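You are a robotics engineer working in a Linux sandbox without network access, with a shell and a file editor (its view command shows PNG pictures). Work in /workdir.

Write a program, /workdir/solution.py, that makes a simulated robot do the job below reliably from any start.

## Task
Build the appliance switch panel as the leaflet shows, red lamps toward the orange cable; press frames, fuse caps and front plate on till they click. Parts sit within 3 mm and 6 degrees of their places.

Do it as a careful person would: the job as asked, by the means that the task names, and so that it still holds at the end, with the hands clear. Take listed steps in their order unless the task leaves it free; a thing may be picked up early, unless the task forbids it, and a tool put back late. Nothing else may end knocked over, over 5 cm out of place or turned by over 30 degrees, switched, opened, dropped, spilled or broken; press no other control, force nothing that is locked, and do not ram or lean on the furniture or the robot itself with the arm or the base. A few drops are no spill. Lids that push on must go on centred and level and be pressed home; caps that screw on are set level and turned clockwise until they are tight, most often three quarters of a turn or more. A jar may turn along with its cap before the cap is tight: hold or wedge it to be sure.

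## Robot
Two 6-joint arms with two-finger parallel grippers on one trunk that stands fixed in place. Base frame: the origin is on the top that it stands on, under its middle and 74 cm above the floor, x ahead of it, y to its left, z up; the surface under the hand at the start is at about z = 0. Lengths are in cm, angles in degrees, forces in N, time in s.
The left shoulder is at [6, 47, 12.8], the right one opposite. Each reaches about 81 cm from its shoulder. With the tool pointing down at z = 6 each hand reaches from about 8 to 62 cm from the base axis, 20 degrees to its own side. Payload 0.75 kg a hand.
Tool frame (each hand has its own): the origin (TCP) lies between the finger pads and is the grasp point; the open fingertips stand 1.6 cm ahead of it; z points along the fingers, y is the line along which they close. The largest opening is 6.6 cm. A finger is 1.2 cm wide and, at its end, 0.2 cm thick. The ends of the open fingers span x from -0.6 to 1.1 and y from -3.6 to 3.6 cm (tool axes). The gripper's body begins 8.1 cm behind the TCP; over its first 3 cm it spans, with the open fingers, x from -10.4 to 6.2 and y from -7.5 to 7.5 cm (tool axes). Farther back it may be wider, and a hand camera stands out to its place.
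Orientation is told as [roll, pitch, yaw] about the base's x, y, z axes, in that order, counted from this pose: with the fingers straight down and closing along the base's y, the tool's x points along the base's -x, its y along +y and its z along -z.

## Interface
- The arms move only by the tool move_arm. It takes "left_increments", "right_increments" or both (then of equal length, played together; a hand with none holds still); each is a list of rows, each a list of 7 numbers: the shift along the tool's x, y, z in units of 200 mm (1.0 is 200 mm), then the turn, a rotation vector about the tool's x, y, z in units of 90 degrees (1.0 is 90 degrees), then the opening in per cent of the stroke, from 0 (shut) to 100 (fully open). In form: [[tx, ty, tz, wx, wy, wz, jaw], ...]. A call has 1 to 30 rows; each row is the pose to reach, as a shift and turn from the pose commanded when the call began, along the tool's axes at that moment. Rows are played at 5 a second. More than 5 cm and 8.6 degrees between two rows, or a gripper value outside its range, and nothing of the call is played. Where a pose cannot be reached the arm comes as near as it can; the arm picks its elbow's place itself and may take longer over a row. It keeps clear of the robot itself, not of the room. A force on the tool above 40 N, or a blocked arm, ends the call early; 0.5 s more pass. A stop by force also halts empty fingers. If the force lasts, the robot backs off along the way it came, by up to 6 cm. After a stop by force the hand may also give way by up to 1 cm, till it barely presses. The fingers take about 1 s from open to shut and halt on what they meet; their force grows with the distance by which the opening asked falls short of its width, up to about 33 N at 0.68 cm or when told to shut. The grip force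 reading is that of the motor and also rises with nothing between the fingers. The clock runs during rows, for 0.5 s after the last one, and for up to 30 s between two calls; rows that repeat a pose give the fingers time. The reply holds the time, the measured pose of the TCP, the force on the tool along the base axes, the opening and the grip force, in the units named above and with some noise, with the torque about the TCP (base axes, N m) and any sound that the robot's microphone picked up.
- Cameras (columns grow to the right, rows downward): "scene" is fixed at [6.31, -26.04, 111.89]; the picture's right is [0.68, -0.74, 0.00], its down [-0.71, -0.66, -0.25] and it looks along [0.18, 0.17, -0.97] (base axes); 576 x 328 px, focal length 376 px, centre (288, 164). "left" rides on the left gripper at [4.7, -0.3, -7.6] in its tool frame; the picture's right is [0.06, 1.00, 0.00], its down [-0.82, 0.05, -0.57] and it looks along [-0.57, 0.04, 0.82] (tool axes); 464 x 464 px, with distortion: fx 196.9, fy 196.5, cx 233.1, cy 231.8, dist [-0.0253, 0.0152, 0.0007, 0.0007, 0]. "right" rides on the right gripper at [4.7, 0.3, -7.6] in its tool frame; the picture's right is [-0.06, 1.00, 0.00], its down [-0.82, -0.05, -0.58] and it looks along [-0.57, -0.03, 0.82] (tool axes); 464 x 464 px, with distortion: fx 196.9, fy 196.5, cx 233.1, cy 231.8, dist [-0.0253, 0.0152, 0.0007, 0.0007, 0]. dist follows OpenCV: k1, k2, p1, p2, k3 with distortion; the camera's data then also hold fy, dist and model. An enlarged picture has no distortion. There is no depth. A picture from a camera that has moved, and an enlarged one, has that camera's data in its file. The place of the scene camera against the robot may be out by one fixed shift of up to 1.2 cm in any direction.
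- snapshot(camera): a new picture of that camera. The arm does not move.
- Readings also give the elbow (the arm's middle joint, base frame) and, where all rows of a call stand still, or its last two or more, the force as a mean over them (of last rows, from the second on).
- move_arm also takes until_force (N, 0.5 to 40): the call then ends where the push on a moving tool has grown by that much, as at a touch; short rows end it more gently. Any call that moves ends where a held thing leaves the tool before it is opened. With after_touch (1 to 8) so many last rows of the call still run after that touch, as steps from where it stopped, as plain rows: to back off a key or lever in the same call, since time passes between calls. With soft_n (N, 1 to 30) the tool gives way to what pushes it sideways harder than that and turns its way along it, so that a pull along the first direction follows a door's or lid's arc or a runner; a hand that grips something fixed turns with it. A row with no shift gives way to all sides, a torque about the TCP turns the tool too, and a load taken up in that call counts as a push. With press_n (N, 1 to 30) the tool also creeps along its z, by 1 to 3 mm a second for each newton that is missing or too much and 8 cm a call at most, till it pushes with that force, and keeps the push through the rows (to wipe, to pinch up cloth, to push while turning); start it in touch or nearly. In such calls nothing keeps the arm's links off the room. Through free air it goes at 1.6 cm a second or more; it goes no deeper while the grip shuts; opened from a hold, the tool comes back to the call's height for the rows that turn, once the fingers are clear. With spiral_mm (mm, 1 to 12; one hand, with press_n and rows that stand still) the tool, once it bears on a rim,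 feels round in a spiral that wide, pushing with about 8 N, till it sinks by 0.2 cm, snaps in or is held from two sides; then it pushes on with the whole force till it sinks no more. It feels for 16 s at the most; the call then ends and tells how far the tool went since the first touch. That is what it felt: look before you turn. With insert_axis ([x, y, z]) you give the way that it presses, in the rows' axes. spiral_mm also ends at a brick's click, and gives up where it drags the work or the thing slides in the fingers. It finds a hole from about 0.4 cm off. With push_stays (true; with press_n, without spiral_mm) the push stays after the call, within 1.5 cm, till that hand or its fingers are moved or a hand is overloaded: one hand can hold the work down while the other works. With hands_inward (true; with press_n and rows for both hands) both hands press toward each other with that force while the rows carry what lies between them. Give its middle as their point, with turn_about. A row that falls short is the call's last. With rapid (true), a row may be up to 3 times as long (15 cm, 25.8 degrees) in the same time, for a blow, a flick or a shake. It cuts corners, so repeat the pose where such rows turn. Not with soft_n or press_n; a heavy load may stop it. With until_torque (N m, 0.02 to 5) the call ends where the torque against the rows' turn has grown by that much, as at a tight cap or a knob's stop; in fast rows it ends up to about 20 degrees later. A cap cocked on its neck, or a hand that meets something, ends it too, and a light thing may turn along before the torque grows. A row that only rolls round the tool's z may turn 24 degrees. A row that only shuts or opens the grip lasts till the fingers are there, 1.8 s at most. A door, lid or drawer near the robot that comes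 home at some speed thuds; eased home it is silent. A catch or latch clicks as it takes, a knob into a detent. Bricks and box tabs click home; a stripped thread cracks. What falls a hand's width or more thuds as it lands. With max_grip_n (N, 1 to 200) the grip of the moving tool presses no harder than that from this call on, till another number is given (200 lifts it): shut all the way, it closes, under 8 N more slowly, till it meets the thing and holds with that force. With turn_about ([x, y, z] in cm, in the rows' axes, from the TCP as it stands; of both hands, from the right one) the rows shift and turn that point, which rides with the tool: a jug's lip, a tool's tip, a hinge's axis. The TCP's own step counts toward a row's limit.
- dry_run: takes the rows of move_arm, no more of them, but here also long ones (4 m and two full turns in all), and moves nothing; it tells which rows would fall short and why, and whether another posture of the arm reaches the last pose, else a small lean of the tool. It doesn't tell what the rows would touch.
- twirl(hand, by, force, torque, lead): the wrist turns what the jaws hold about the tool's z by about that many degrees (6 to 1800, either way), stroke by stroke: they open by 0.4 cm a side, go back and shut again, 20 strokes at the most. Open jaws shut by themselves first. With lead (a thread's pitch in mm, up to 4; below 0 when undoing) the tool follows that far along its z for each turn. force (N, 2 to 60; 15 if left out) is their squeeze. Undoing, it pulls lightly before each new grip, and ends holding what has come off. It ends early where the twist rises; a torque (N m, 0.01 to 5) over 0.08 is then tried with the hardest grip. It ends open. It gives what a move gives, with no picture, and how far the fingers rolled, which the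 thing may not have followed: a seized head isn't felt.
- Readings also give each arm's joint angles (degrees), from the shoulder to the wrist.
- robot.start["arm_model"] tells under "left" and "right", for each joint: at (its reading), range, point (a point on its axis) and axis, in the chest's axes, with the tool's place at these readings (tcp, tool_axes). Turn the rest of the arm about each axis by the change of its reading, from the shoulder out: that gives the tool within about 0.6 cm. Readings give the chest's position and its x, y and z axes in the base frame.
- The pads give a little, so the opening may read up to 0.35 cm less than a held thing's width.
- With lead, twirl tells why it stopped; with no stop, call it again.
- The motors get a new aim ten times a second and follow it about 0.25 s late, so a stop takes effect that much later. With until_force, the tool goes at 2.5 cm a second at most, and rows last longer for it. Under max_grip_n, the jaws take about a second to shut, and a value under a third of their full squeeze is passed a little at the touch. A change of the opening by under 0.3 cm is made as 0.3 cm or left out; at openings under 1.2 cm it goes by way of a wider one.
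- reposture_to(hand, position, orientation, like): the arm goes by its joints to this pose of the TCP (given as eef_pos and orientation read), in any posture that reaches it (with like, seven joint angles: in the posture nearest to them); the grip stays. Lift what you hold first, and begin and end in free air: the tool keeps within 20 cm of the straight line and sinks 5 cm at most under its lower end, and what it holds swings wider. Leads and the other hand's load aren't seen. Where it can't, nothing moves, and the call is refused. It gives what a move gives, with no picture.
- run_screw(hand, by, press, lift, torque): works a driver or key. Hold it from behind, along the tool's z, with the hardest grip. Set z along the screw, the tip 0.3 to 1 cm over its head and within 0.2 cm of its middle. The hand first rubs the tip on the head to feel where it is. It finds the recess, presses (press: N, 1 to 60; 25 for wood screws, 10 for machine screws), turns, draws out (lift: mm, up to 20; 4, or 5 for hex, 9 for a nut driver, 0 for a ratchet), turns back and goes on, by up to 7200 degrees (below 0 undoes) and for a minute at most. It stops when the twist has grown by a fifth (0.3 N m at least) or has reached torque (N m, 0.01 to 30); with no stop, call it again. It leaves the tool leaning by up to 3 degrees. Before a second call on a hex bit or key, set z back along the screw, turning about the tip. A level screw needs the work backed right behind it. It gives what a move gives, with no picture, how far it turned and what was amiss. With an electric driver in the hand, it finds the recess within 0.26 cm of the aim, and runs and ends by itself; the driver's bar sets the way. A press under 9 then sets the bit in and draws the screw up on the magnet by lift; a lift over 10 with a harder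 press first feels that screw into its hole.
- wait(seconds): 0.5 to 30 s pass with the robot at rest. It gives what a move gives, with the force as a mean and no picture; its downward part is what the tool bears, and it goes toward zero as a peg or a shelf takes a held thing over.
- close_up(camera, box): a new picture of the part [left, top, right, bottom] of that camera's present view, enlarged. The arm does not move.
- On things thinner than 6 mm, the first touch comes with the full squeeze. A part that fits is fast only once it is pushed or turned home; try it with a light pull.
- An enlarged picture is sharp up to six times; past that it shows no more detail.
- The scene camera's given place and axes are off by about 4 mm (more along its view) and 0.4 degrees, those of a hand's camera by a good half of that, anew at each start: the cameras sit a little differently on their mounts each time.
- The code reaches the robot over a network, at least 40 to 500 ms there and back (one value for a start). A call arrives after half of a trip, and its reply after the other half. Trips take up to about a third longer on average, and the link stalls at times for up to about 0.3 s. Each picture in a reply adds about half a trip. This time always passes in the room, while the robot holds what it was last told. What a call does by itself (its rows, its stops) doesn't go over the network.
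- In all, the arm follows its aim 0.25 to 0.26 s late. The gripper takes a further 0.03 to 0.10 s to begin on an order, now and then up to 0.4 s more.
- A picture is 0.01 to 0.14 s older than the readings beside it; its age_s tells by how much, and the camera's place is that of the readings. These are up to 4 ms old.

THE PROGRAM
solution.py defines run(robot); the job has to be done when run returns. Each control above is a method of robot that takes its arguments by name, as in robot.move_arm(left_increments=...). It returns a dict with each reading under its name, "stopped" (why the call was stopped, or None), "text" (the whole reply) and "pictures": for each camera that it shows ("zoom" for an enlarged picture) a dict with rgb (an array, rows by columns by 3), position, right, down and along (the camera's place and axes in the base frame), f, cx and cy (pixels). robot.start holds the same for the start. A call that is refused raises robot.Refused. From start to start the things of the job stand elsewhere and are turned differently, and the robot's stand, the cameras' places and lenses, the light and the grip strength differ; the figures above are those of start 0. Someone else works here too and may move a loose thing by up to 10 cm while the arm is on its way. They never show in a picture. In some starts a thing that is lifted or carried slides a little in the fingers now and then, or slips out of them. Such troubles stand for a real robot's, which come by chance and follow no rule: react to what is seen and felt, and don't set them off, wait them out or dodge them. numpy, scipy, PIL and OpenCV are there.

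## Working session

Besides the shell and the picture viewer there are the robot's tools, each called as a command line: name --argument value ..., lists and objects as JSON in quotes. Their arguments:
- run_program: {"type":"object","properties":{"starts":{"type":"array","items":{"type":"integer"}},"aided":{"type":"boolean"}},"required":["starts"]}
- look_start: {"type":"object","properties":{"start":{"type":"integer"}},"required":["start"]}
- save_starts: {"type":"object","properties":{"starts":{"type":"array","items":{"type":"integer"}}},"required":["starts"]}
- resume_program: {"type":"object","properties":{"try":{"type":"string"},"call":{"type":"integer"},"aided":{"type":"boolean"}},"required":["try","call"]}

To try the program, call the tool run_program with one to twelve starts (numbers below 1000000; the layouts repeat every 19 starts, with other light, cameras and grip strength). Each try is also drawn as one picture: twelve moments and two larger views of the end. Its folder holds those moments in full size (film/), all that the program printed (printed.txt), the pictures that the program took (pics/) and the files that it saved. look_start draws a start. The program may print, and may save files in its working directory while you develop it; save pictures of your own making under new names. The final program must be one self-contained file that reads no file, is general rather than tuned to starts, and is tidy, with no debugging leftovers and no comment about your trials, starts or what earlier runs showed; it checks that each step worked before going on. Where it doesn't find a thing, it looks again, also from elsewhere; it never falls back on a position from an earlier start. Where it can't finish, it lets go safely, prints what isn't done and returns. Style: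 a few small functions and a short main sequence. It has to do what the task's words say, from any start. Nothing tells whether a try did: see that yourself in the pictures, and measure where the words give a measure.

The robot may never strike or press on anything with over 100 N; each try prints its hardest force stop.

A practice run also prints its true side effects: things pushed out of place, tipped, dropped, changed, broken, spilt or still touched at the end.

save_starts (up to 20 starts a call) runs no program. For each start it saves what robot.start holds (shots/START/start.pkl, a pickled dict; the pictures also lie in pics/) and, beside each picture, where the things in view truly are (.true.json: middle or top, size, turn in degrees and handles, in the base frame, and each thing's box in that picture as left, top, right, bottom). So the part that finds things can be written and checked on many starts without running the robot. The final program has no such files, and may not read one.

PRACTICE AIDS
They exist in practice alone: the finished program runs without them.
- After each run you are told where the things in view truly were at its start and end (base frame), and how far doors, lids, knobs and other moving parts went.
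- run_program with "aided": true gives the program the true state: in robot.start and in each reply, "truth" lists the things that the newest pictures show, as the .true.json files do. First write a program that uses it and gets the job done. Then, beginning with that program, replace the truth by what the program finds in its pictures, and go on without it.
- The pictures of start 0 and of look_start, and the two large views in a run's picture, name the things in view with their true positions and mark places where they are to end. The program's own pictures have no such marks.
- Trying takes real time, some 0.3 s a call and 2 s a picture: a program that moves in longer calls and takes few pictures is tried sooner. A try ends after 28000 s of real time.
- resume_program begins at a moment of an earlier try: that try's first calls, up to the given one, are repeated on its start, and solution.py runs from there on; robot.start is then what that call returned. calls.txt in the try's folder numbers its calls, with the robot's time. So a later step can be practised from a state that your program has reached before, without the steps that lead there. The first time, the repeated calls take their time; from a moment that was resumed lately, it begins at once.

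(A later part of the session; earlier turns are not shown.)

```bash
cd /workdir && ls -la . src && wc -l src/*.py exp.py dev.py solution.py && cat solution.py && cat exp.py && cat dev.py
```

```text
.:
total 124
drwxr-xr-x  8 agent agent  4096 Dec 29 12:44 .
drwxr-xr-x 22 root  root   4096 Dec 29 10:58 ..
drwxr-xr-x  2 agent agent  4096 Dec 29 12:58 __pycache__
-rw-r--r--  1 agent agent  3264 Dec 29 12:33 dev.py
-rw-r--r--  1 agent agent  2140 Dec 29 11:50 dims.py
-rw-r--r--  1 agent agent  5693 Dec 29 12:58 exp.py
-rw-r--r--  1 agent agent  1807 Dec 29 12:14 fake.py
-rw-r--r--  1 agent agent   791 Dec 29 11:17 mont.py
-rw-r--r--  1 agent agent   714 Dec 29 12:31 nv.py
drwxr-xr-x  2 agent agent  4096 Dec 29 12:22 pics
-rw-r--r--  1 agent agent  3458 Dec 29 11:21 rb.py
drwxr-xr-x 56 agent agent  4096 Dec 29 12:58 runs
drwxr-xr-x 21 agent agent  4096 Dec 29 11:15 shots
-rw-r--r--  1 agent agent  2277 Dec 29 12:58 solution.py
drwxr-xr-x  2 agent agent  4096 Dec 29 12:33 src
drwxr-xr-x  3 agent agent  4096 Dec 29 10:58 start0
-rw-r--r--  1 agent agent 27473 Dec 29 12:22 truth.pkl
-rw-r--r--  1 agent agent 24641 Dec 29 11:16 truth_all.txt

src:
total 68
drwxr-xr-x 2 agent agent  4096 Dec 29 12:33 .
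drwxr-xr-x 8 agent agent  4096 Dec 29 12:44 ..
-rw-r--r-- 1 agent agent  2957 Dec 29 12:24 a_geom.py
-rw-r--r-- 1 agent agent  2746 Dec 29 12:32 b_models.py
-rw-r--r-- 1 agent agent 11223 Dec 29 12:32 c_vision.py
-rw-r--r-- 1 agent agent  8602 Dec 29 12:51 d_arm.py
-rw-r--r-- 1 agent agent  8502 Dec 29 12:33 e_spot.py
-rw-r--r-- 1 agent agent  9503 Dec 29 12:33 f_world.py
-rw-r--r-- 1 agent agent  2713 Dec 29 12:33 g_grips.py
   87 src/a_geom.py
   46 src/b_models.py
  200 src/c_vision.py
  162 src/d_arm.py
  141 src/e_spot.py
  173 src/f_world.py
   52 src/g_grips.py
   85 exp.py
   64 dev.py
   33 solution.py
 1043 total
import sys; sys.path.insert(0,'/workdir')
import os; os.environ['OMP_NUM_THREADS']='1'; os.environ['OPENBLAS_NUM_THREADS']='1'
from exp import *
import traceback
def run(robot):
    try:
        w=restore(g,robot,'/workdir/runs/022_start1/s3.pkl')
        def loose(n): return [p for p in w.parts if p.kind.name==n and not p.seated][0]
        part=loose('green switch'); hand,grip,s=plan(w,part,w.box.pose@shift(3,1.27,-1.55)); rel=inv(w.box.pose)@s; seat=lambda:w.box.pose@rel
        held=pick(w,hand,part,grip); held=see_held(w,hand,part,held); pt=held[:3,3]
        hand.travel(shift(z=3.3)@seat()@inv(held)); save(w,'hover'); pickle.dump(held,open('held.pkl','wb'))
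        note(hand.robot.dry_run(left_increments=[[0,0,0,0,0,0,0]])['text'])
        for method in('corner','dither','spiral'):
          for dx,dy in((0,0),(.18,0),(-.18,0),(0,.18),(0,-.18),(.15,.15),(-.15,-.15)):
            see_panel(w,hand,seat()[:3,3],8,placed(part.kind.shape,hand.pose@held))
            goal=seat()@inv(held); S=shift(dx,dy,2.15)@seat(); t=hand.robot.last['time']
            if method=='corner':
                c=shift(1.975,-1.08,0)
                def at(inset,z,f): return S@c@shift(-inset,inset,z)@turn(10*f,6*f,0)@inv(c)@inv(held)
                settle(hand,at(.3,.4,1),pt,.15,.2,2)
                hand.follow([hand.joints_for(P) for P in(at(.3,-.3,1),at(.3,-.4,1),at(-.3,-.4,1),at(-.3,-.4,1),at(-.3,-.4,.6),at(-.3,-.5,.3),at(-.25,-.7,0),at(0,-.9,0))])
            if method=='dither':
                settle(hand,shift(z=.3)@S@inv(held),pt,.1,.2,2)
                hand.follow([hand.joints_for(shift(r*np.cos(a),r*np.sin(a),-.5)@S@inv(held)) for r,a in zip(np.r_[0,0,np.linspace(.1,.35,20),0],np.arange(23)*.9)])
            if method=='spiral':
                settle(hand,shift(z=.2)@S@inv(held),pt,.1,.2,2); spiral(hand,6,4)
            note('RESULT',method,dx,dy,err(hand,goal,pt),force(hand),hand.robot.last['time']-t)
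            hand.follow(hand.line(shift(z=3.3-err(hand,goal,pt)[2])@hand.pose)); 
            if method=='spiral': resync(hand)
            hand.follow(hand.line(shift(z=3.3)@goal))
          see_held(w,hand,part,held,spread=(.3,.3,.3,3,3,3))
    except Exception:
        note(traceback.format_exc()); print('crash',traceback.format_exc()[-300:])
from dev import *
g=load(); globals().update(g); cv2.setNumThreads(1)
SEATS={'frame':[shift(3,0,0),shift(-3,0,0)]}
def plan(w,part,seat,over=0.0,hands=None):
    here,there=Room(w.scene([part])),Room(w.scene([part])); opts=[]
    for hand in hands or w.hands:
        for grip in GRIPS[part.kind.name]:
            a=part.pose@grip.pose; ra=min(hand.room(a),hand.room(a@shift(z=-6)),hand.room(shift(z=4)@a))
            if ra<3: continue
            for s in part.kind.alike(seat,15):
                b=shift(z=over)@s@grip.pose; rb=min(hand.room(b),hand.room(shift(z=4)@b))
                if rb>3: opts.append((grip.cost+8/ra+12/rb,len(opts),hand,grip,s,a,b))
    for c,_,hand,grip,s,a,b in sorted(opts):
        ga,gb=here.gap(a,min(grip.width+1.2,6.6)),there.gap(b,grip.width+.5)
        if ga>.1 and gb>.05:
            note('plan',part.kind.name,hand.name,'tilt',grip.tilt,'w',grip.width,'cost',c,'gaps',ga,gb,hand.joints_for(a),hand.joints_for(b)); return hand,grip,s
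def err(hand,pose,point): return apply(hand.pose,point)-apply(pose,point)
def settle(hand,pose,point=TIP,tol=.08,ztol=.15,tries=4):
    hand.follow(hand.line(pose))
    for k in range(tries):
        e=err(hand,pose,point)
        if norm(e[:2])<tol and abs(e[2])<ztol: break
        hand.follow([hand.trim(pose,point,[1,3,4,5] if norm(e)<.35 else [0,1,2,3,4,5])])
    return err(hand,pose,point)
def jaws(hand,width,**k):
    hand.jaw=width; return hand.send([hand.aim]*5,**k)
def force(hand): return np.array(hand.robot.last[hand.name+'_contact_force'])
def pick(w,hand,part,grip):
    w.use(hand); hand.jaw=min(grip.width+1.6,STROKE)
    hand.travel(part.pose@grip.pose@shift(z=-6))
    part.pose,q=w.recognise(hand,part.kind,part.pose,[part],.5)
    e=settle(hand,part.pose@grip.pose@shift(z=-1.6),tol=.15,ztol=.3)
    part.pose,q=w.recognise(hand,part.kind,part.pose,[part],.2)
    e=settle(hand,part.pose@grip.pose,tol=.12); note('at grip',e,force(hand))
    r=jaws(hand,0); note('shut',hand.opening,r[hand.name+'_grasp_force'],err(hand,part.pose@grip.pose,TIP),force(hand))
    held=inv(hand.pose)@part.pose; 
    hand.follow(hand.line(shift(z=3)@hand.pose)); note('lifted',hand.opening,force(hand))
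    return held
def see_held(w,hand,part,held,radius=None,spread=(.3,.3,.3,.3,.1,.3)):
    guess=hand.pose@held; k=KINDS['fuse'] if 'fuse' in part.kind.name and 'module' not in part.kind.name else part.kind
    pic=hand.look(apply(guess,k.middle),radius or k.radius*1.1+.3)
    f=Fit([pic],k.shape,guess,hand.fingers(),spread,.4)
    note('held',f.share,f.count,untwist(inv(guess)@f.pose),'doubt',f.doubt,picture=pic,found=f.pose,kind=k.name,fingers=(hand.opening,hand.pose))
    return inv(hand.pose)@f.pose
def see_panel(w,hand,point,radius,extra=(),reach=.5):
    pic=hand.look(point,radius); seated=[p for p in w.parts if p.seated]
    shape=BOX+[Solid(apply(inv(w.box.pose)@p.pose,s.points),s.paint) for p in seated for s in p.kind.shape]
    f=Fit([pic],shape,w.box.pose,hand.fingers()+list(extra),(.5,.5,.2,.4,.4,1.5),reach)
    fix=f.pose@inv(w.box.pose)
    note('panel',f.share,f.count,untwist(inv(w.box.pose)@f.pose),picture=pic,items=[('box',f.pose)]+[(p.kind.name,fix@p.pose) for p in seated],fingers=(hand.opening,hand.pose))
    if f.share>.4:
        for p in seated+[w.box]: p.pose=fix@p.pose
def press(hand,most=32):
    start=hand.forward(hand.aim); p0=hand.pose[:3,3]; inward=(hand.shoulder-p0)*[1,1,0]; way=inward/norm(inward)*.15-[0,0,1]
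    for d in np.arange(.4,4,.4):
        r=hand.send([hand.inverse(shift(*way*d)@start)]*2); F=force(hand)
        if 'heard' in r['text'] or F[2]>most or r['stopped']: break
    note('pressed',d,hand.pose[:3,3]-p0,F,'heard' in r['text'])
    hand.send([hand.inverse(shift(z=.3)@start)]); return 'snap' in r['text']
def insert(w,hand,part,held,seat,entry,tol,low=0,near=8,depth=.45):
    """seat(): its pose now"""
    hand.travel(shift(z=entry+1.2)@seat()@inv(held))
    for k in range(8):
        held=see_held(w,hand,part,held); see_panel(w,hand,seat()[:3,3],near,placed(part.kind.shape,hand.pose@held))
        goal=seat()@inv(held); pt=held[:3,3]
        if k: note('blocked at',err(hand,goal,pt))
        e=settle(hand,shift(z=entry+.3)@goal,pt,tol,.15,8); rot=untwist(hand.pose@inv(goal))[3:]
        hand.follow([hand.trim(shift(z=entry-depth)@goal,pt,[1,3,4,5])]); e2=err(hand,goal,pt)
        note('try',k,e,rot,'->',e2,force(hand))
        if e2[2]<entry-.2: break
    hand.follow(hand.line(shift(z=low-.15)@goal)); note('down',err(hand,goal,pt),force(hand))
    return held
def release(w,hand,part,grip,seat,room=.7):
    jaws(hand,min(grip.width+room,6.6)); hand.follow(hand.line(shift(z=4)@hand.pose))
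    see_panel(w,hand,seat()[:3,3],8,placed(part.kind.shape,seat()))
    pic=hand.look(apply(seat(),part.kind.middle),part.kind.radius*1.1+.3)
    f=Fit([pic],part.kind.shape,seat(),w.scene([part])+hand.fingers(),(.2,.2,.3,3,3,3),.3)
    note('seated',part.kind.name,f.share,untwist(inv(seat())@f.pose),picture=pic,found=f.pose,kind=part.kind.name,fingers=(hand.opening,hand.pose)); part.pose=seat(); part.seated=True

def resync(hand):
    P=hand.forward(hand.aim); r=hand.robot.reposture_to(hand=hand.name,position=np.round(P[:3,3],3).tolist(),orientation=np.round(Rotation.from_matrix((P@inv(DOWN))[:3,:3]).as_euler('xyz',degrees=True),3).tolist(),like=hand.robot.last[hand.name+'_joint angles'])
    q=hand.joints; hand.read(r); note('resync',hand.joints-q,hand.aim-hand.joints,r['time'])
def spiral(hand,n,mm):
    axis=hand.forward(hand.aim)[:3,:3].T@[0,0,-1]; t=hand.robot.last['time']
    r=hand.send([hand.aim]*5,press_n=n,spiral_mm=mm,insert_axis=np.round(axis,4).tolist()); hand.aim=hand.joints+hand.bias; return r['time']-t
import sys, glob, json, pickle, time
import cv2, numpy as np
np.set_printoptions(precision=2,suppress=True,linewidth=200)
def load(parts=None):
    g={'note':note}
    for f in sorted(glob.glob('/workdir/src/*.py')):
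        if parts and f.split('/')[-1][0] not in parts: continue
        exec(compile(open(f).read(),f,'exec'),g)
    return g
def shot(path):
    j=json.load(open(path[:-4]+'.json')); j['rgb']=cv2.imread(path)[:,:,::-1].copy()
    return j
def campose(j):
    M=np.eye(4); R=np.array([j['right'],j['down'],j['along']]).T
    u,_,vt=np.linalg.svd(R); M[:3,:3]=u@vt; M[:3,3]=j['position']; return M
def draw(g,pic,items,others=(),scale=1,step=5):
    im=np.ascontiguousarray((pic.rgb[:,:,::-1]*255).astype(np.uint8))
    if scale!=1: im=cv2.resize(im,None,fx=scale,fy=scale,interpolation=cv2.INTER_CUBIC)
    for shape,pose in items:
        e=g['outline'](pic,shape,pose,others,step)
        if not len(e[0]): continue
        px,ac,found,w=g['matches'](pic,pose,e,2)
        for p,f,ww in zip(px,found,w):
            c=(0,255,0) if abs(f)<1.3 and ww>0.1 else (0,0,255)
            cv2.circle(im,tuple(np.rint((p*scale-0.5)*16).astype(int).tolist()),16,c,-1,cv2.LINE_AA,4)
    return im

NOTES=[]
def note(*a,**k):
    """dev log: text to log.txt, pictures to notes/"""
    import os
    txt=' '.join(str(np.round(x,2)) if isinstance(x,(np.ndarray,np.floating,float)) else str(x) for x in a)
    if 'picture' in k:
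        p=k.pop('picture'); os.makedirs('notes',exist_ok=True); n=len(os.listdir('notes'))
        k.update(jpg=cv2.imencode('.png',(p.rgb*255+.5).astype(np.uint8))[1],f=p.f,cx=p.centre[0],cy=p.centre[1],pose=p.pose,text=txt)
        pickle.dump(k,open(f'notes/{n:03d}.pkl','wb')); txt+=f' #{n}'
    open('log.txt','a').write(txt+'\n')
def getnote(g,run,n):
    k=pickle.load(open(f'{run}/notes/{n:03d}.pkl','rb')); k['rgb']=cv2.imdecode(k['jpg'],1)
    return g['Picture'](k,k['pose']),k

class Spy:
    """dev: counts calls and keeps the last reply"""
    def __init__(s,robot,n=0): s.robot=robot; s.n=n; s.start=robot.start; s.Refused=robot.Refused; s.last=None
    def __getattr__(s,name):
        f=getattr(s.robot,name)
        def call(**k):
            r=f(**k); s.n+=1
            if name!='close_up':
                s.last=r
                if r.get('stopped') or 'ound' in r['text'] or 'press_n' in k: note(f'  [{s.n}]',name,{a:b for a,b in k.items() if 'incr' not in a},'|',r.get('stopped'),'|',' / '.join(l for l in r['text'].split('\n') if not l.startswith(('left_','right_','chest','time'))))
            return r
        return call
def save(w,name):
    spy=w.hands[0].robot
    H=[{k:v for k,v in h.__dict__.items() if k!='robot'} for h in w.hands]
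    P=[{**p.__dict__,'kind':p.kind.name} for p in w.parts]
    pickle.dump((spy.n,w.box.pose,H,P),open(name+'.pkl','wb')); note('saved',name,'at call',spy.n)
def restore(g,robot,path):
    n,box,H,P=pickle.load(open(path,'rb')); spy=Spy(robot,n)
    w=object.__new__(g['World']); w.box=g['Part'](g['KINDS']['box'],box); w.hands=[]; w.parts=[]
    for d in H: h=object.__new__(g['Hand']); h.__dict__.update(d); h.robot=spy; w.hands.append(h)
    for d in P: p=g['Part'](None,None); p.__dict__.update(d); p.kind=g['KINDS'][d['kind']]; w.parts.append(p)
    return w
```

```bash
cd /workdir && cat src/a_geom.py src/b_models.py src/c_vision.py
```

```text
import cv2
import numpy as np
from scipy.ndimage import distance_transform_edt
from scipy.optimize import least_squares
from scipy.spatial import ConvexHull
from scipy.spatial.transform import Rotation

inv, norm = np.linalg.inv, np.linalg.norm


# ---------------------------------------------------------------- poses (4 x 4, cm and degrees)

def shift(x=0.0, y=0.0, z=0.0):
    pose = np.eye(4)
    pose[:3, 3] = x, y, z
    return pose


def turn(x=0.0, y=0.0, z=0.0):
    """The turn by a rotation vector."""
    pose = np.eye(4)
    pose[:3, :3] = cv2.Rodrigues(np.radians([float(x), float(y), float(z)]))[0]
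    return pose


def twist(v):
    """The pose for six numbers: a shift, then a rotation vector."""
    return shift(*v[:3]) @ turn(*v[3:])


def untwist(pose):
    return np.r_[pose[:3, 3], Rotation.from_matrix(pose[:3, :3]).as_rotvec(degrees=True)]


def apply(pose, points):
    return np.asarray(points, float) @ pose[:3, :3].T + pose[:3, 3]


def heading(pose):
    return np.degrees(np.arctan2(pose[1, 0], pose[0, 0]))


def angle(a, b):
    return np.degrees(np.arccos(np.clip(np.dot(a, b) / norm(a) / norm(b), -1, 1)))


def wrap(degrees, period=360):
    return (degrees + period / 2) % period - period / 2


DOWN = turn(y=180)


# ---------------------------------------------------------------- shapes made of convex solids

class Solid:
    """A convex body with its faces, its edges and the brightness that it may show."""

    def __init__(self, points, paint):
        self.points, self.paint = np.array(points, float), paint
        hull = ConvexHull(self.points)
        faces = hull.equations
        self.planes = faces[np.unique(faces.round(4) + 0.0, axis=0, return_index=True)[1]]
        edges = {tuple(sorted(np.delete(corners, k)))
                 for face, corners, around in zip(faces, hull.simplices, hull.neighbors)
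                 for k in range(3) if face[:3] @ faces[around[k], :3] < 0.9999}
        self.edges = self.points[np.array(sorted(edges))]


def block(x, y, z, paint):
    """A cuboid; a single number is a width about zero, a pair is a span."""
    spans = [(-s / 2, s / 2) if np.isscalar(s) else s for s in (x, y, z)]
    return Solid([(a, b, c) for a in spans[0] for b in spans[1] for c in spans[2]], paint)


def rod(profile, paint, x=0.0, y=0.0, sides=20):
    """A round body about the z axis from (radius, height) pairs."""
    around = np.arange(sides) * 2 * np.pi / sides
    return Solid([(x + r * np.cos(a), y + r * np.sin(a), z) for r, z in profile for a in around], paint)


def grid(length, width, z, xs, ys, paint):
    """A flat sheet with a window at each pair of the spans xs and ys."""
    x_cuts = [-length / 2, *np.ravel(xs), length / 2]
    y_cuts = [-width / 2, *np.ravel(ys), width / 2]
    return ([block(span, width, z, paint) for span in zip(x_cuts[::2], x_cuts[1::2])] +
            [block(row, span, z, paint) for row in xs for span in zip(y_cuts[::2], y_cuts[1::2])])
# ---------------------------------------------------------------- the parts

# darkest and brightest shade, log of red and of blue over green, and how far the hue may stray
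PAINTS = dict(any=(.15, .75, 0, 0, 1), white=(.75, .95, 0, 0, .07), black=(.002, .2, .03, 0, .13),
              grey=(.35, .62, -.03, .06, .07), steel=(.25, .8, -.01, .04, .08), brass=(.25, .9, .17, -.5, .1),
              brown=(.1, .24, .27, -.22, .08), wood=(.3, .7, .15, -.27, .08), yellow=(.35, .8, .18, -1.1, .12),
              red=(.15, .5, 1.5, -.15, .25), green=(.12, .55, -.65, -.48, .12), blue=(.12, .55, -.45, .65, .12),
              orange=(.15, .6, .7, -.7, .15), dark=(.002, .18, 0, 0, 3), finger=(0, .1, 0, 0, .2))
SLOTS = (3.81, 1.27, -1.27, -3.81)


def windows(width):
    return [(y - width / 2, y + width / 2) for y in SLOTS[::-1]]


def module(paint, top):
    return [block(3.95, 2.16, (0, 2.15), "black"), block(5, 2.47, (2.15, 2.42), "white"),
            block(3.17, 2, (2.42, top), paint)]


def switch(paint):
    rocker = [(x, y, z) for y in (-.88, .88) for x, z in ((-1.58, 3.4), (.7, 3.4), (-1.58, 3.48), (.7, 3.63))]
    return module(paint, 3.48) + [block((.87, 1.41), 1.22, (3.48, 3.68), "red"), Solid(rocker, paint)]


BOX = ([block((-9.48, 11.47), 20.96, (-5.45, -3.7), "brown"), block(13.8, 10.8, (-3.7, -3.19), "white")] +
       grid(14.62, 14.61, (-3.7, 0), [(-6.9, 6.9)], [(-5.4, 5.4)], "white") +
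       [rod([(.245, 0), (.245, .62), (.12, .92)], "brass", x, y, 12) for x in (-3, 3) for y in (-6.05, 6.05)] +
       [block((9, 10.4), .9, (-3.7, -1.5), "orange")])
CABLE = (9.7, 0, -1.7)
FRAME = grid(5.7, 11.5, (0, .6), [(-2.06, 2.06)], windows(2.32), "grey") + [
    block(x, sorted((end * y0, end * y1)), (0, .6), "grey") for end in (-1, 1)
    for x, y0, y1 in ((5.7, 6.37, 6.7), ((-2.85, -.31), 5.75, 6.37), ((.31, 2.85), 5.75, 6.37))]
HOLDER = module("white", 3.63) + [rod([(.53, 3.63), (.53, 4.08)], "brass"), rod([(.37, 4), (.37, 4.085)], "black")]
FUSE = [rod([(.315, 0), (.315, .5)], "steel"), rod([(.3, .5), (.3, 2)], "dark"), rod([(.315, 2), (.315, 2.5)], "steel")]
RACKED_FUSE = [rod([(.42, 1.19), (.42, 1.2)], "dark"), rod([(.3, 1.2), (.3, 2)], "dark"), FUSE[2]]
CAP = [rod([(.78, 0), (.78, 1.7)], "black")]
PLATE = (grid(14.6, 14.6, (1, 1.3), [(-4.7, -1.3), (1.3, 4.7)], windows(2.2), "steel") +
         grid(14.6, 14.6, (0, 1), [(-7.1, 7.1)], [(-7.1, 7.1)], "steel"))


def fingers(opening):
    """The front part of both fingers in the tool's frame."""
    return [Solid([(x, side * (opening / 2 + y), z) for x, y, z in
                   [(x, y, 1.6) for x in (-.256, .819) for y in (0, .02)] +
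                   [(x, y, -2.5) for x in (-1.674, 1.62) for y in (.427, 1.871)]], "finger") for side in (-1, 1)]
# ---------------------------------------------------------------- fitting shapes to pictures

class Picture:
    """An undistorted picture and the pose of its camera."""

    def __init__(self, shot, pose):
        self.rgb = shot["rgb"].astype(np.float32) / 255
        self.f, self.centre, self.pose = shot["f"], np.array([shot["cx"], shot["cy"]]), pose
        self.size = np.array(self.rgb.shape[1::-1])
        self.soft, self.tints, self.maps = {}, None, {}

    def project(self, points):
        seen = apply(inv(self.pose), points)
        return self.f * seen[..., :2] / np.maximum(seen[..., 2:], 0.1) + self.centre

    def rays(self, pixels):
        pixels = np.asarray(pixels, float)
        flat = np.concatenate([(pixels - self.centre) / self.f, np.ones(pixels.shape[:-1] + (1,))], -1)
        return flat @ self.pose[:3, :3].T

    def on_level(self, pixels, z):
        rays = self.rays(pixels)
        return self.pose[:3, 3] + rays * ((z - self.pose[2, 3]) / rays[..., 2:])

    def holds(self, pixels, margin=0):
        return np.all((pixels >= margin) & (pixels <= self.size - margin), -1)

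    def colours(self, pixels, blur=0.8):
        if blur not in self.soft:
            self.soft[blur] = cv2.GaussianBlur(self.rgb, (0, 0), blur)
        at = (np.asarray(pixels) - 0.5).astype(np.float32)
        flat = at.reshape(-1, at.shape[-2] if at.ndim > 2 else 1, 2)
        got = cv2.remap(self.soft[blur], flat[..., 0], flat[..., 1], cv2.INTER_LINEAR, borderMode=cv2.BORDER_REPLICATE)
        return got.reshape(at.shape[:-1] + (3,))

    def paint(self, name):
        """How well each pixel agrees with a paint, from 0 to 1."""
        if self.tints is None:
            red, green, blue = cv2.split(cv2.GaussianBlur(self.rgb, (0, 0), 1) + 0.03)
            self.tints = (red + green + blue) / 3 - 0.03, np.log(red / green), np.log(blue / green)
        if name not in self.maps:
            (shade, a, b), (dark, bright, hue_a, hue_b, stray) = self.tints, PAINTS[name]
            full = np.clip((a * hue_a + b * hue_b) / (hue_a ** 2 + hue_b ** 2 + 1e-6), 0.5, 1.1)
            self.maps[name] = (np.clip(2 * shade / dark - 1, 0, 1) * np.clip(1 + (bright - shade) / 0.2, 0, 1) *
                               np.exp(-((a - full * hue_a) ** 2 + (b - full * hue_b) ** 2) / (2 * stray ** 2)))
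        return self.maps[name]

    def most(self, name, point, radius):
        """The best agreement with a paint within a radius of a point."""
        (x, y), span = self.project(point), radius * self.f / norm(point - self.pose[:3, 3])
        top, bottom, left, right = np.clip([y - span, y + span + 1, x - span, x + span + 1], 0, None).astype(int)
        return float(self.paint(name)[top:bottom, left:right].max(initial=0))


def cast(scene, eye, rays):
    """Follows rays into (solid, pose) pairs: depth, number of the solid (-1: none) and face normal."""
    depth, which, normal = np.full(len(rays), 1e4), np.full(len(rays), -1), np.zeros((len(rays), 3))
    unit = rays / norm(rays, axis=1)[:, None]
    for number, (solid, pose) in enumerate(scene):
        corners = apply(pose, solid.points) - eye
        middle = corners.mean(0)
        near = np.flatnonzero(middle @ middle - (unit @ middle) ** 2 <= ((corners - middle) ** 2).sum(1).max())
        facing = solid.planes[:, :3] @ pose[:3, :3].T
        slope = rays[near] @ facing.T
        reach = -(facing @ (eye - pose[:3, 3]) + solid.planes[:, 3]) / np.where(slope == 0, 1e-9, slope)
        entry = np.where(slope < 0, reach, -1e9)
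        enter, leave = entry.max(1), np.where(slope >= 0, reach, 1e9).min(1)
        hit = (enter < leave) & (enter > 0) & (enter < depth[near])
        depth[near[hit]], which[near[hit]], normal[near[hit]] = enter[hit], number, facing[entry[hit].argmax(1)]
    return depth, which, normal


def placed(shape, pose):
    return [(solid, pose) for solid in shape]


def outline(picture, shape, pose, others=(), step=5.0):
    """Points on the edges of a shape that the picture shows, their tangents, and which side is brighter."""
    edges = np.concatenate([solid.edges for solid in shape])
    ends = picture.project(apply(pose, edges))
    lengths = np.minimum(norm(ends[:, 1] - ends[:, 0], axis=1), 1500)
    marks = np.arange(step / 2, lengths.sum(), step)
    on = np.searchsorted(np.cumsum(lengths), marks)
    share = (np.cumsum(lengths)[on] - marks) / lengths[on]
    tangents = edges[on, 1] - edges[on, 0]
    points = edges[on, 0] + tangents * share[:, None]
    tangents = tangents / norm(tangents, axis=1)[:, None]
    inside = picture.holds(picture.project(apply(pose, points)), 5)
    points, tangents = points[inside], tangents[inside]
    pixels, across = edge_pixels(picture, pose, points, tangents)
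    scene = placed(shape, pose) + list(others)
    offsets = np.array([0, -1.2, 1.2, -5, 5])[:, None, None] * across
    depth, which, normal = (a.reshape(5, len(points), *a.shape[1:]) for a in
                            cast(scene, picture.pose[:3, 3], picture.rays(pixels + offsets).reshape(-1, 3)))
    own = apply(inv(picture.pose) @ pose, points)[:, 2]
    hidden = (depth[0] < own - 0.06) | ((which[3:] >= len(shape)) & (depth[3:] < own - 0.5)).any(0)
    paints = [solid.paint for solid, _ in scene] + ["any"]
    kind = np.array([paints.index(p) for p in paints])[which]
    crease = (normal[1] * normal[2]).sum(1) < 0.85
    border = (kind[1] != kind[2]) | (np.abs(depth[1] - depth[2]) > 0.35)
    mine = ((which[1:3] >= 0) & (which[1:3] < len(shape))).any(0)
    shade = np.array([PAINTS[p][:2] for p in paints])[which]
    shade = shade * np.where((which >= 0) & (normal[..., 2] < 0.6), 0.6, 1)[..., None] ** [1, 0.3]
    side = np.where(shade[2, :, 0] > 0.8 * shade[1, :, 1], 1, np.where(shade[1, :, 0] > 0.8 * shade[2, :, 1], -1, 0))
    side = np.where(kind[1] == kind[2], 0, side)
    weight = np.where(kind[1] == kind[2], np.where(shade[1, :, 1] < 0.3, 0.0, 0.4), 1.0)
    keep = ~hidden & mine & (crease | border) & (weight > 0)
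    return points[keep], tangents[keep], side[keep], weight[keep]


def edge_pixels(picture, pose, points, tangents):
    pixels = picture.project(apply(pose, points))
    along = picture.project(apply(pose, points + 0.01 * tangents)) - pixels
    along /= norm(along, axis=-1)[..., None] + 1e-12
    return pixels, along[..., ::-1] * [1, -1]


def contrast(picture, pixels, across, side, offsets, blur):
    """How much of an edge of the expected kind lies at each offset from each point."""
    along = across[:, None, ::-1] * [1, -1]
    line = pixels[:, None] + offsets[None, :, None] * across[:, None]
    change = sum(picture.colours(line + k * along + blur * across[:, None], blur) -
                 picture.colours(line + k * along - blur * across[:, None], blur) for k in (-1.5, 1.5)) / 2
    light = change.mean(-1)
    tint = norm(change - light[..., None], axis=-1)
    return np.where(side[:, None] * light < -0.005, 0.3 * tint, np.hypot(light, 1.2 * tint))


def slide(picture, pose, edges, reach):
    """The shift across the line of sight, up to reach cm, that lays the most edges on edges."""
    points, tangents, side, weight = edges
    pixels, across = edge_pixels(picture, pose, points, tangents)
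    distance = np.median(apply(inv(picture.pose) @ pose, points)[:, 2])
    span = reach * picture.f / distance
    step = max(1.0, round(span / 20))
    count = int(1.5 * span / step) + 2
    seen = contrast(picture, pixels, across, side, np.arange(-count, count + 1) * step, 0.8 * step)
    seen = weight[:, None] * seen / (seen + 0.08)
    steps = np.arange(-int(span / step), int(span / step) + 1)
    moves = np.stack(np.meshgrid(steps, steps), -1).reshape(-1, 2)
    votes = np.take_along_axis(seen, np.rint(across @ moves.T).astype(int) + count, 1).sum(0)
    best = moves[np.argmax(votes * (1 - 0.05 * (moves ** 2).sum(1) / max(1, steps[-1]) ** 2))] * step
    return shift(*picture.pose[:3, :2] @ best * distance / picture.f) @ pose


def matches(picture, pose, edges, window):
    """For each edge point: its pixel, its normal, the offset of the edge that is seen, and a weight."""
    points, tangents, side, weight = edges
    pixels, across = edge_pixels(picture, pose, points, tangents)
    step = max(0.5, window / 10)
    offsets = np.arange(-np.ceil(window / step) - 1, np.ceil(window / step) + 2) * step
    seen = contrast(picture, pixels, across, side, offsets, 0.8 if window < 6 else 1.2)
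    before, at, after = seen[:, :-2], seen[:, 1:-1], seen[:, 2:]
    peaks = np.where((at >= before) & (at > after), at * np.exp(-(offsets[1:-1] / window) ** 2), 0)
    best = peaks.argmax(1)[:, None]
    before, at, after, peak = (np.take_along_axis(a, best, 1)[:, 0] for a in (before, at, after, peaks))
    found = offsets[best[:, 0] + 1] + step * 0.5 * (after - before) / np.maximum(2 * at - before - after, 1e-6)
    return pixels, across, found, weight * (peak > 0.008) * at ** 2 / (at ** 2 + 0.04 ** 2)


class Fit:
    """The pose of a shape refined on its edges in some pictures.

    spread is how far the guess may be out along and about the shape's own axes, reach how far to search.
    The result has the pose, the share of the edges that were seen, and the doubt that is left in each axis."""

    def __init__(self, pictures, shape, guess, others=(), spread=(1, 1, 1, 5, 5, 5), reach=0.0, step=5.0):
        self.pose, self.share, self.count, self.doubt = guess, 0.0, 0, np.array(spread, float)
        prior = np.diag(1 / np.square(self.doubt))
        for rounds, windows in enumerate(((14, 11, 9), (7, 5, 4), (3, 2.5, 2, 2))[0 if reach else 1:]):
            views = [(p, outline(p, shape, self.pose, others, step)) for p in pictures]
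            views = [view for view in views if len(view[1][0]) >= 8]
            if not views:
                return
            if reach and not rounds:
                self.pose = slide(views[0][0], self.pose, views[0][1], reach)
            for window in windows:
                self.improve(views, window, guess, prior)

    def improve(self, views, window, guess, prior):
        slopes, gaps, weights, wanted = [], [], [], 0
        for picture, edges in views:
            pixels, across, found, weight = matches(picture, self.pose, edges, window)
            moved = np.array([picture.project(apply(self.pose @ nudge, edges[0])) for nudge in NUDGES])
            slopes.append(((moved - pixels) * across).sum(-1).T / 1e-3)
            gaps.append(found)
            weights.append(weight)
            wanted += edges[3].sum()
        slopes, gaps, weights = np.concatenate(slopes), np.concatenate(gaps), np.concatenate(weights)
        change, off = np.zeros(6), untwist(inv(guess) @ self.pose)
        for scale in (0.8, 0.5, 0.35, 0.35):
            trust = weights / (1 + ((gaps - slopes @ change) / (scale * window)) ** 2) ** 2
            pull = slopes.T * trust / (0.6 * window) ** 2
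            change = np.linalg.solve(pull @ slopes + prior, pull @ gaps - prior @ off)
        self.pose = self.pose @ twist(change)
        self.share = weights[np.abs(gaps - slopes @ change) < 1.3].sum() / wanted
        self.count, self.doubt = len(gaps), np.sqrt(np.diag(inv(pull @ slopes + prior)))


NUDGES = [twist(v) for v in np.eye(6) * 1e-3]
```

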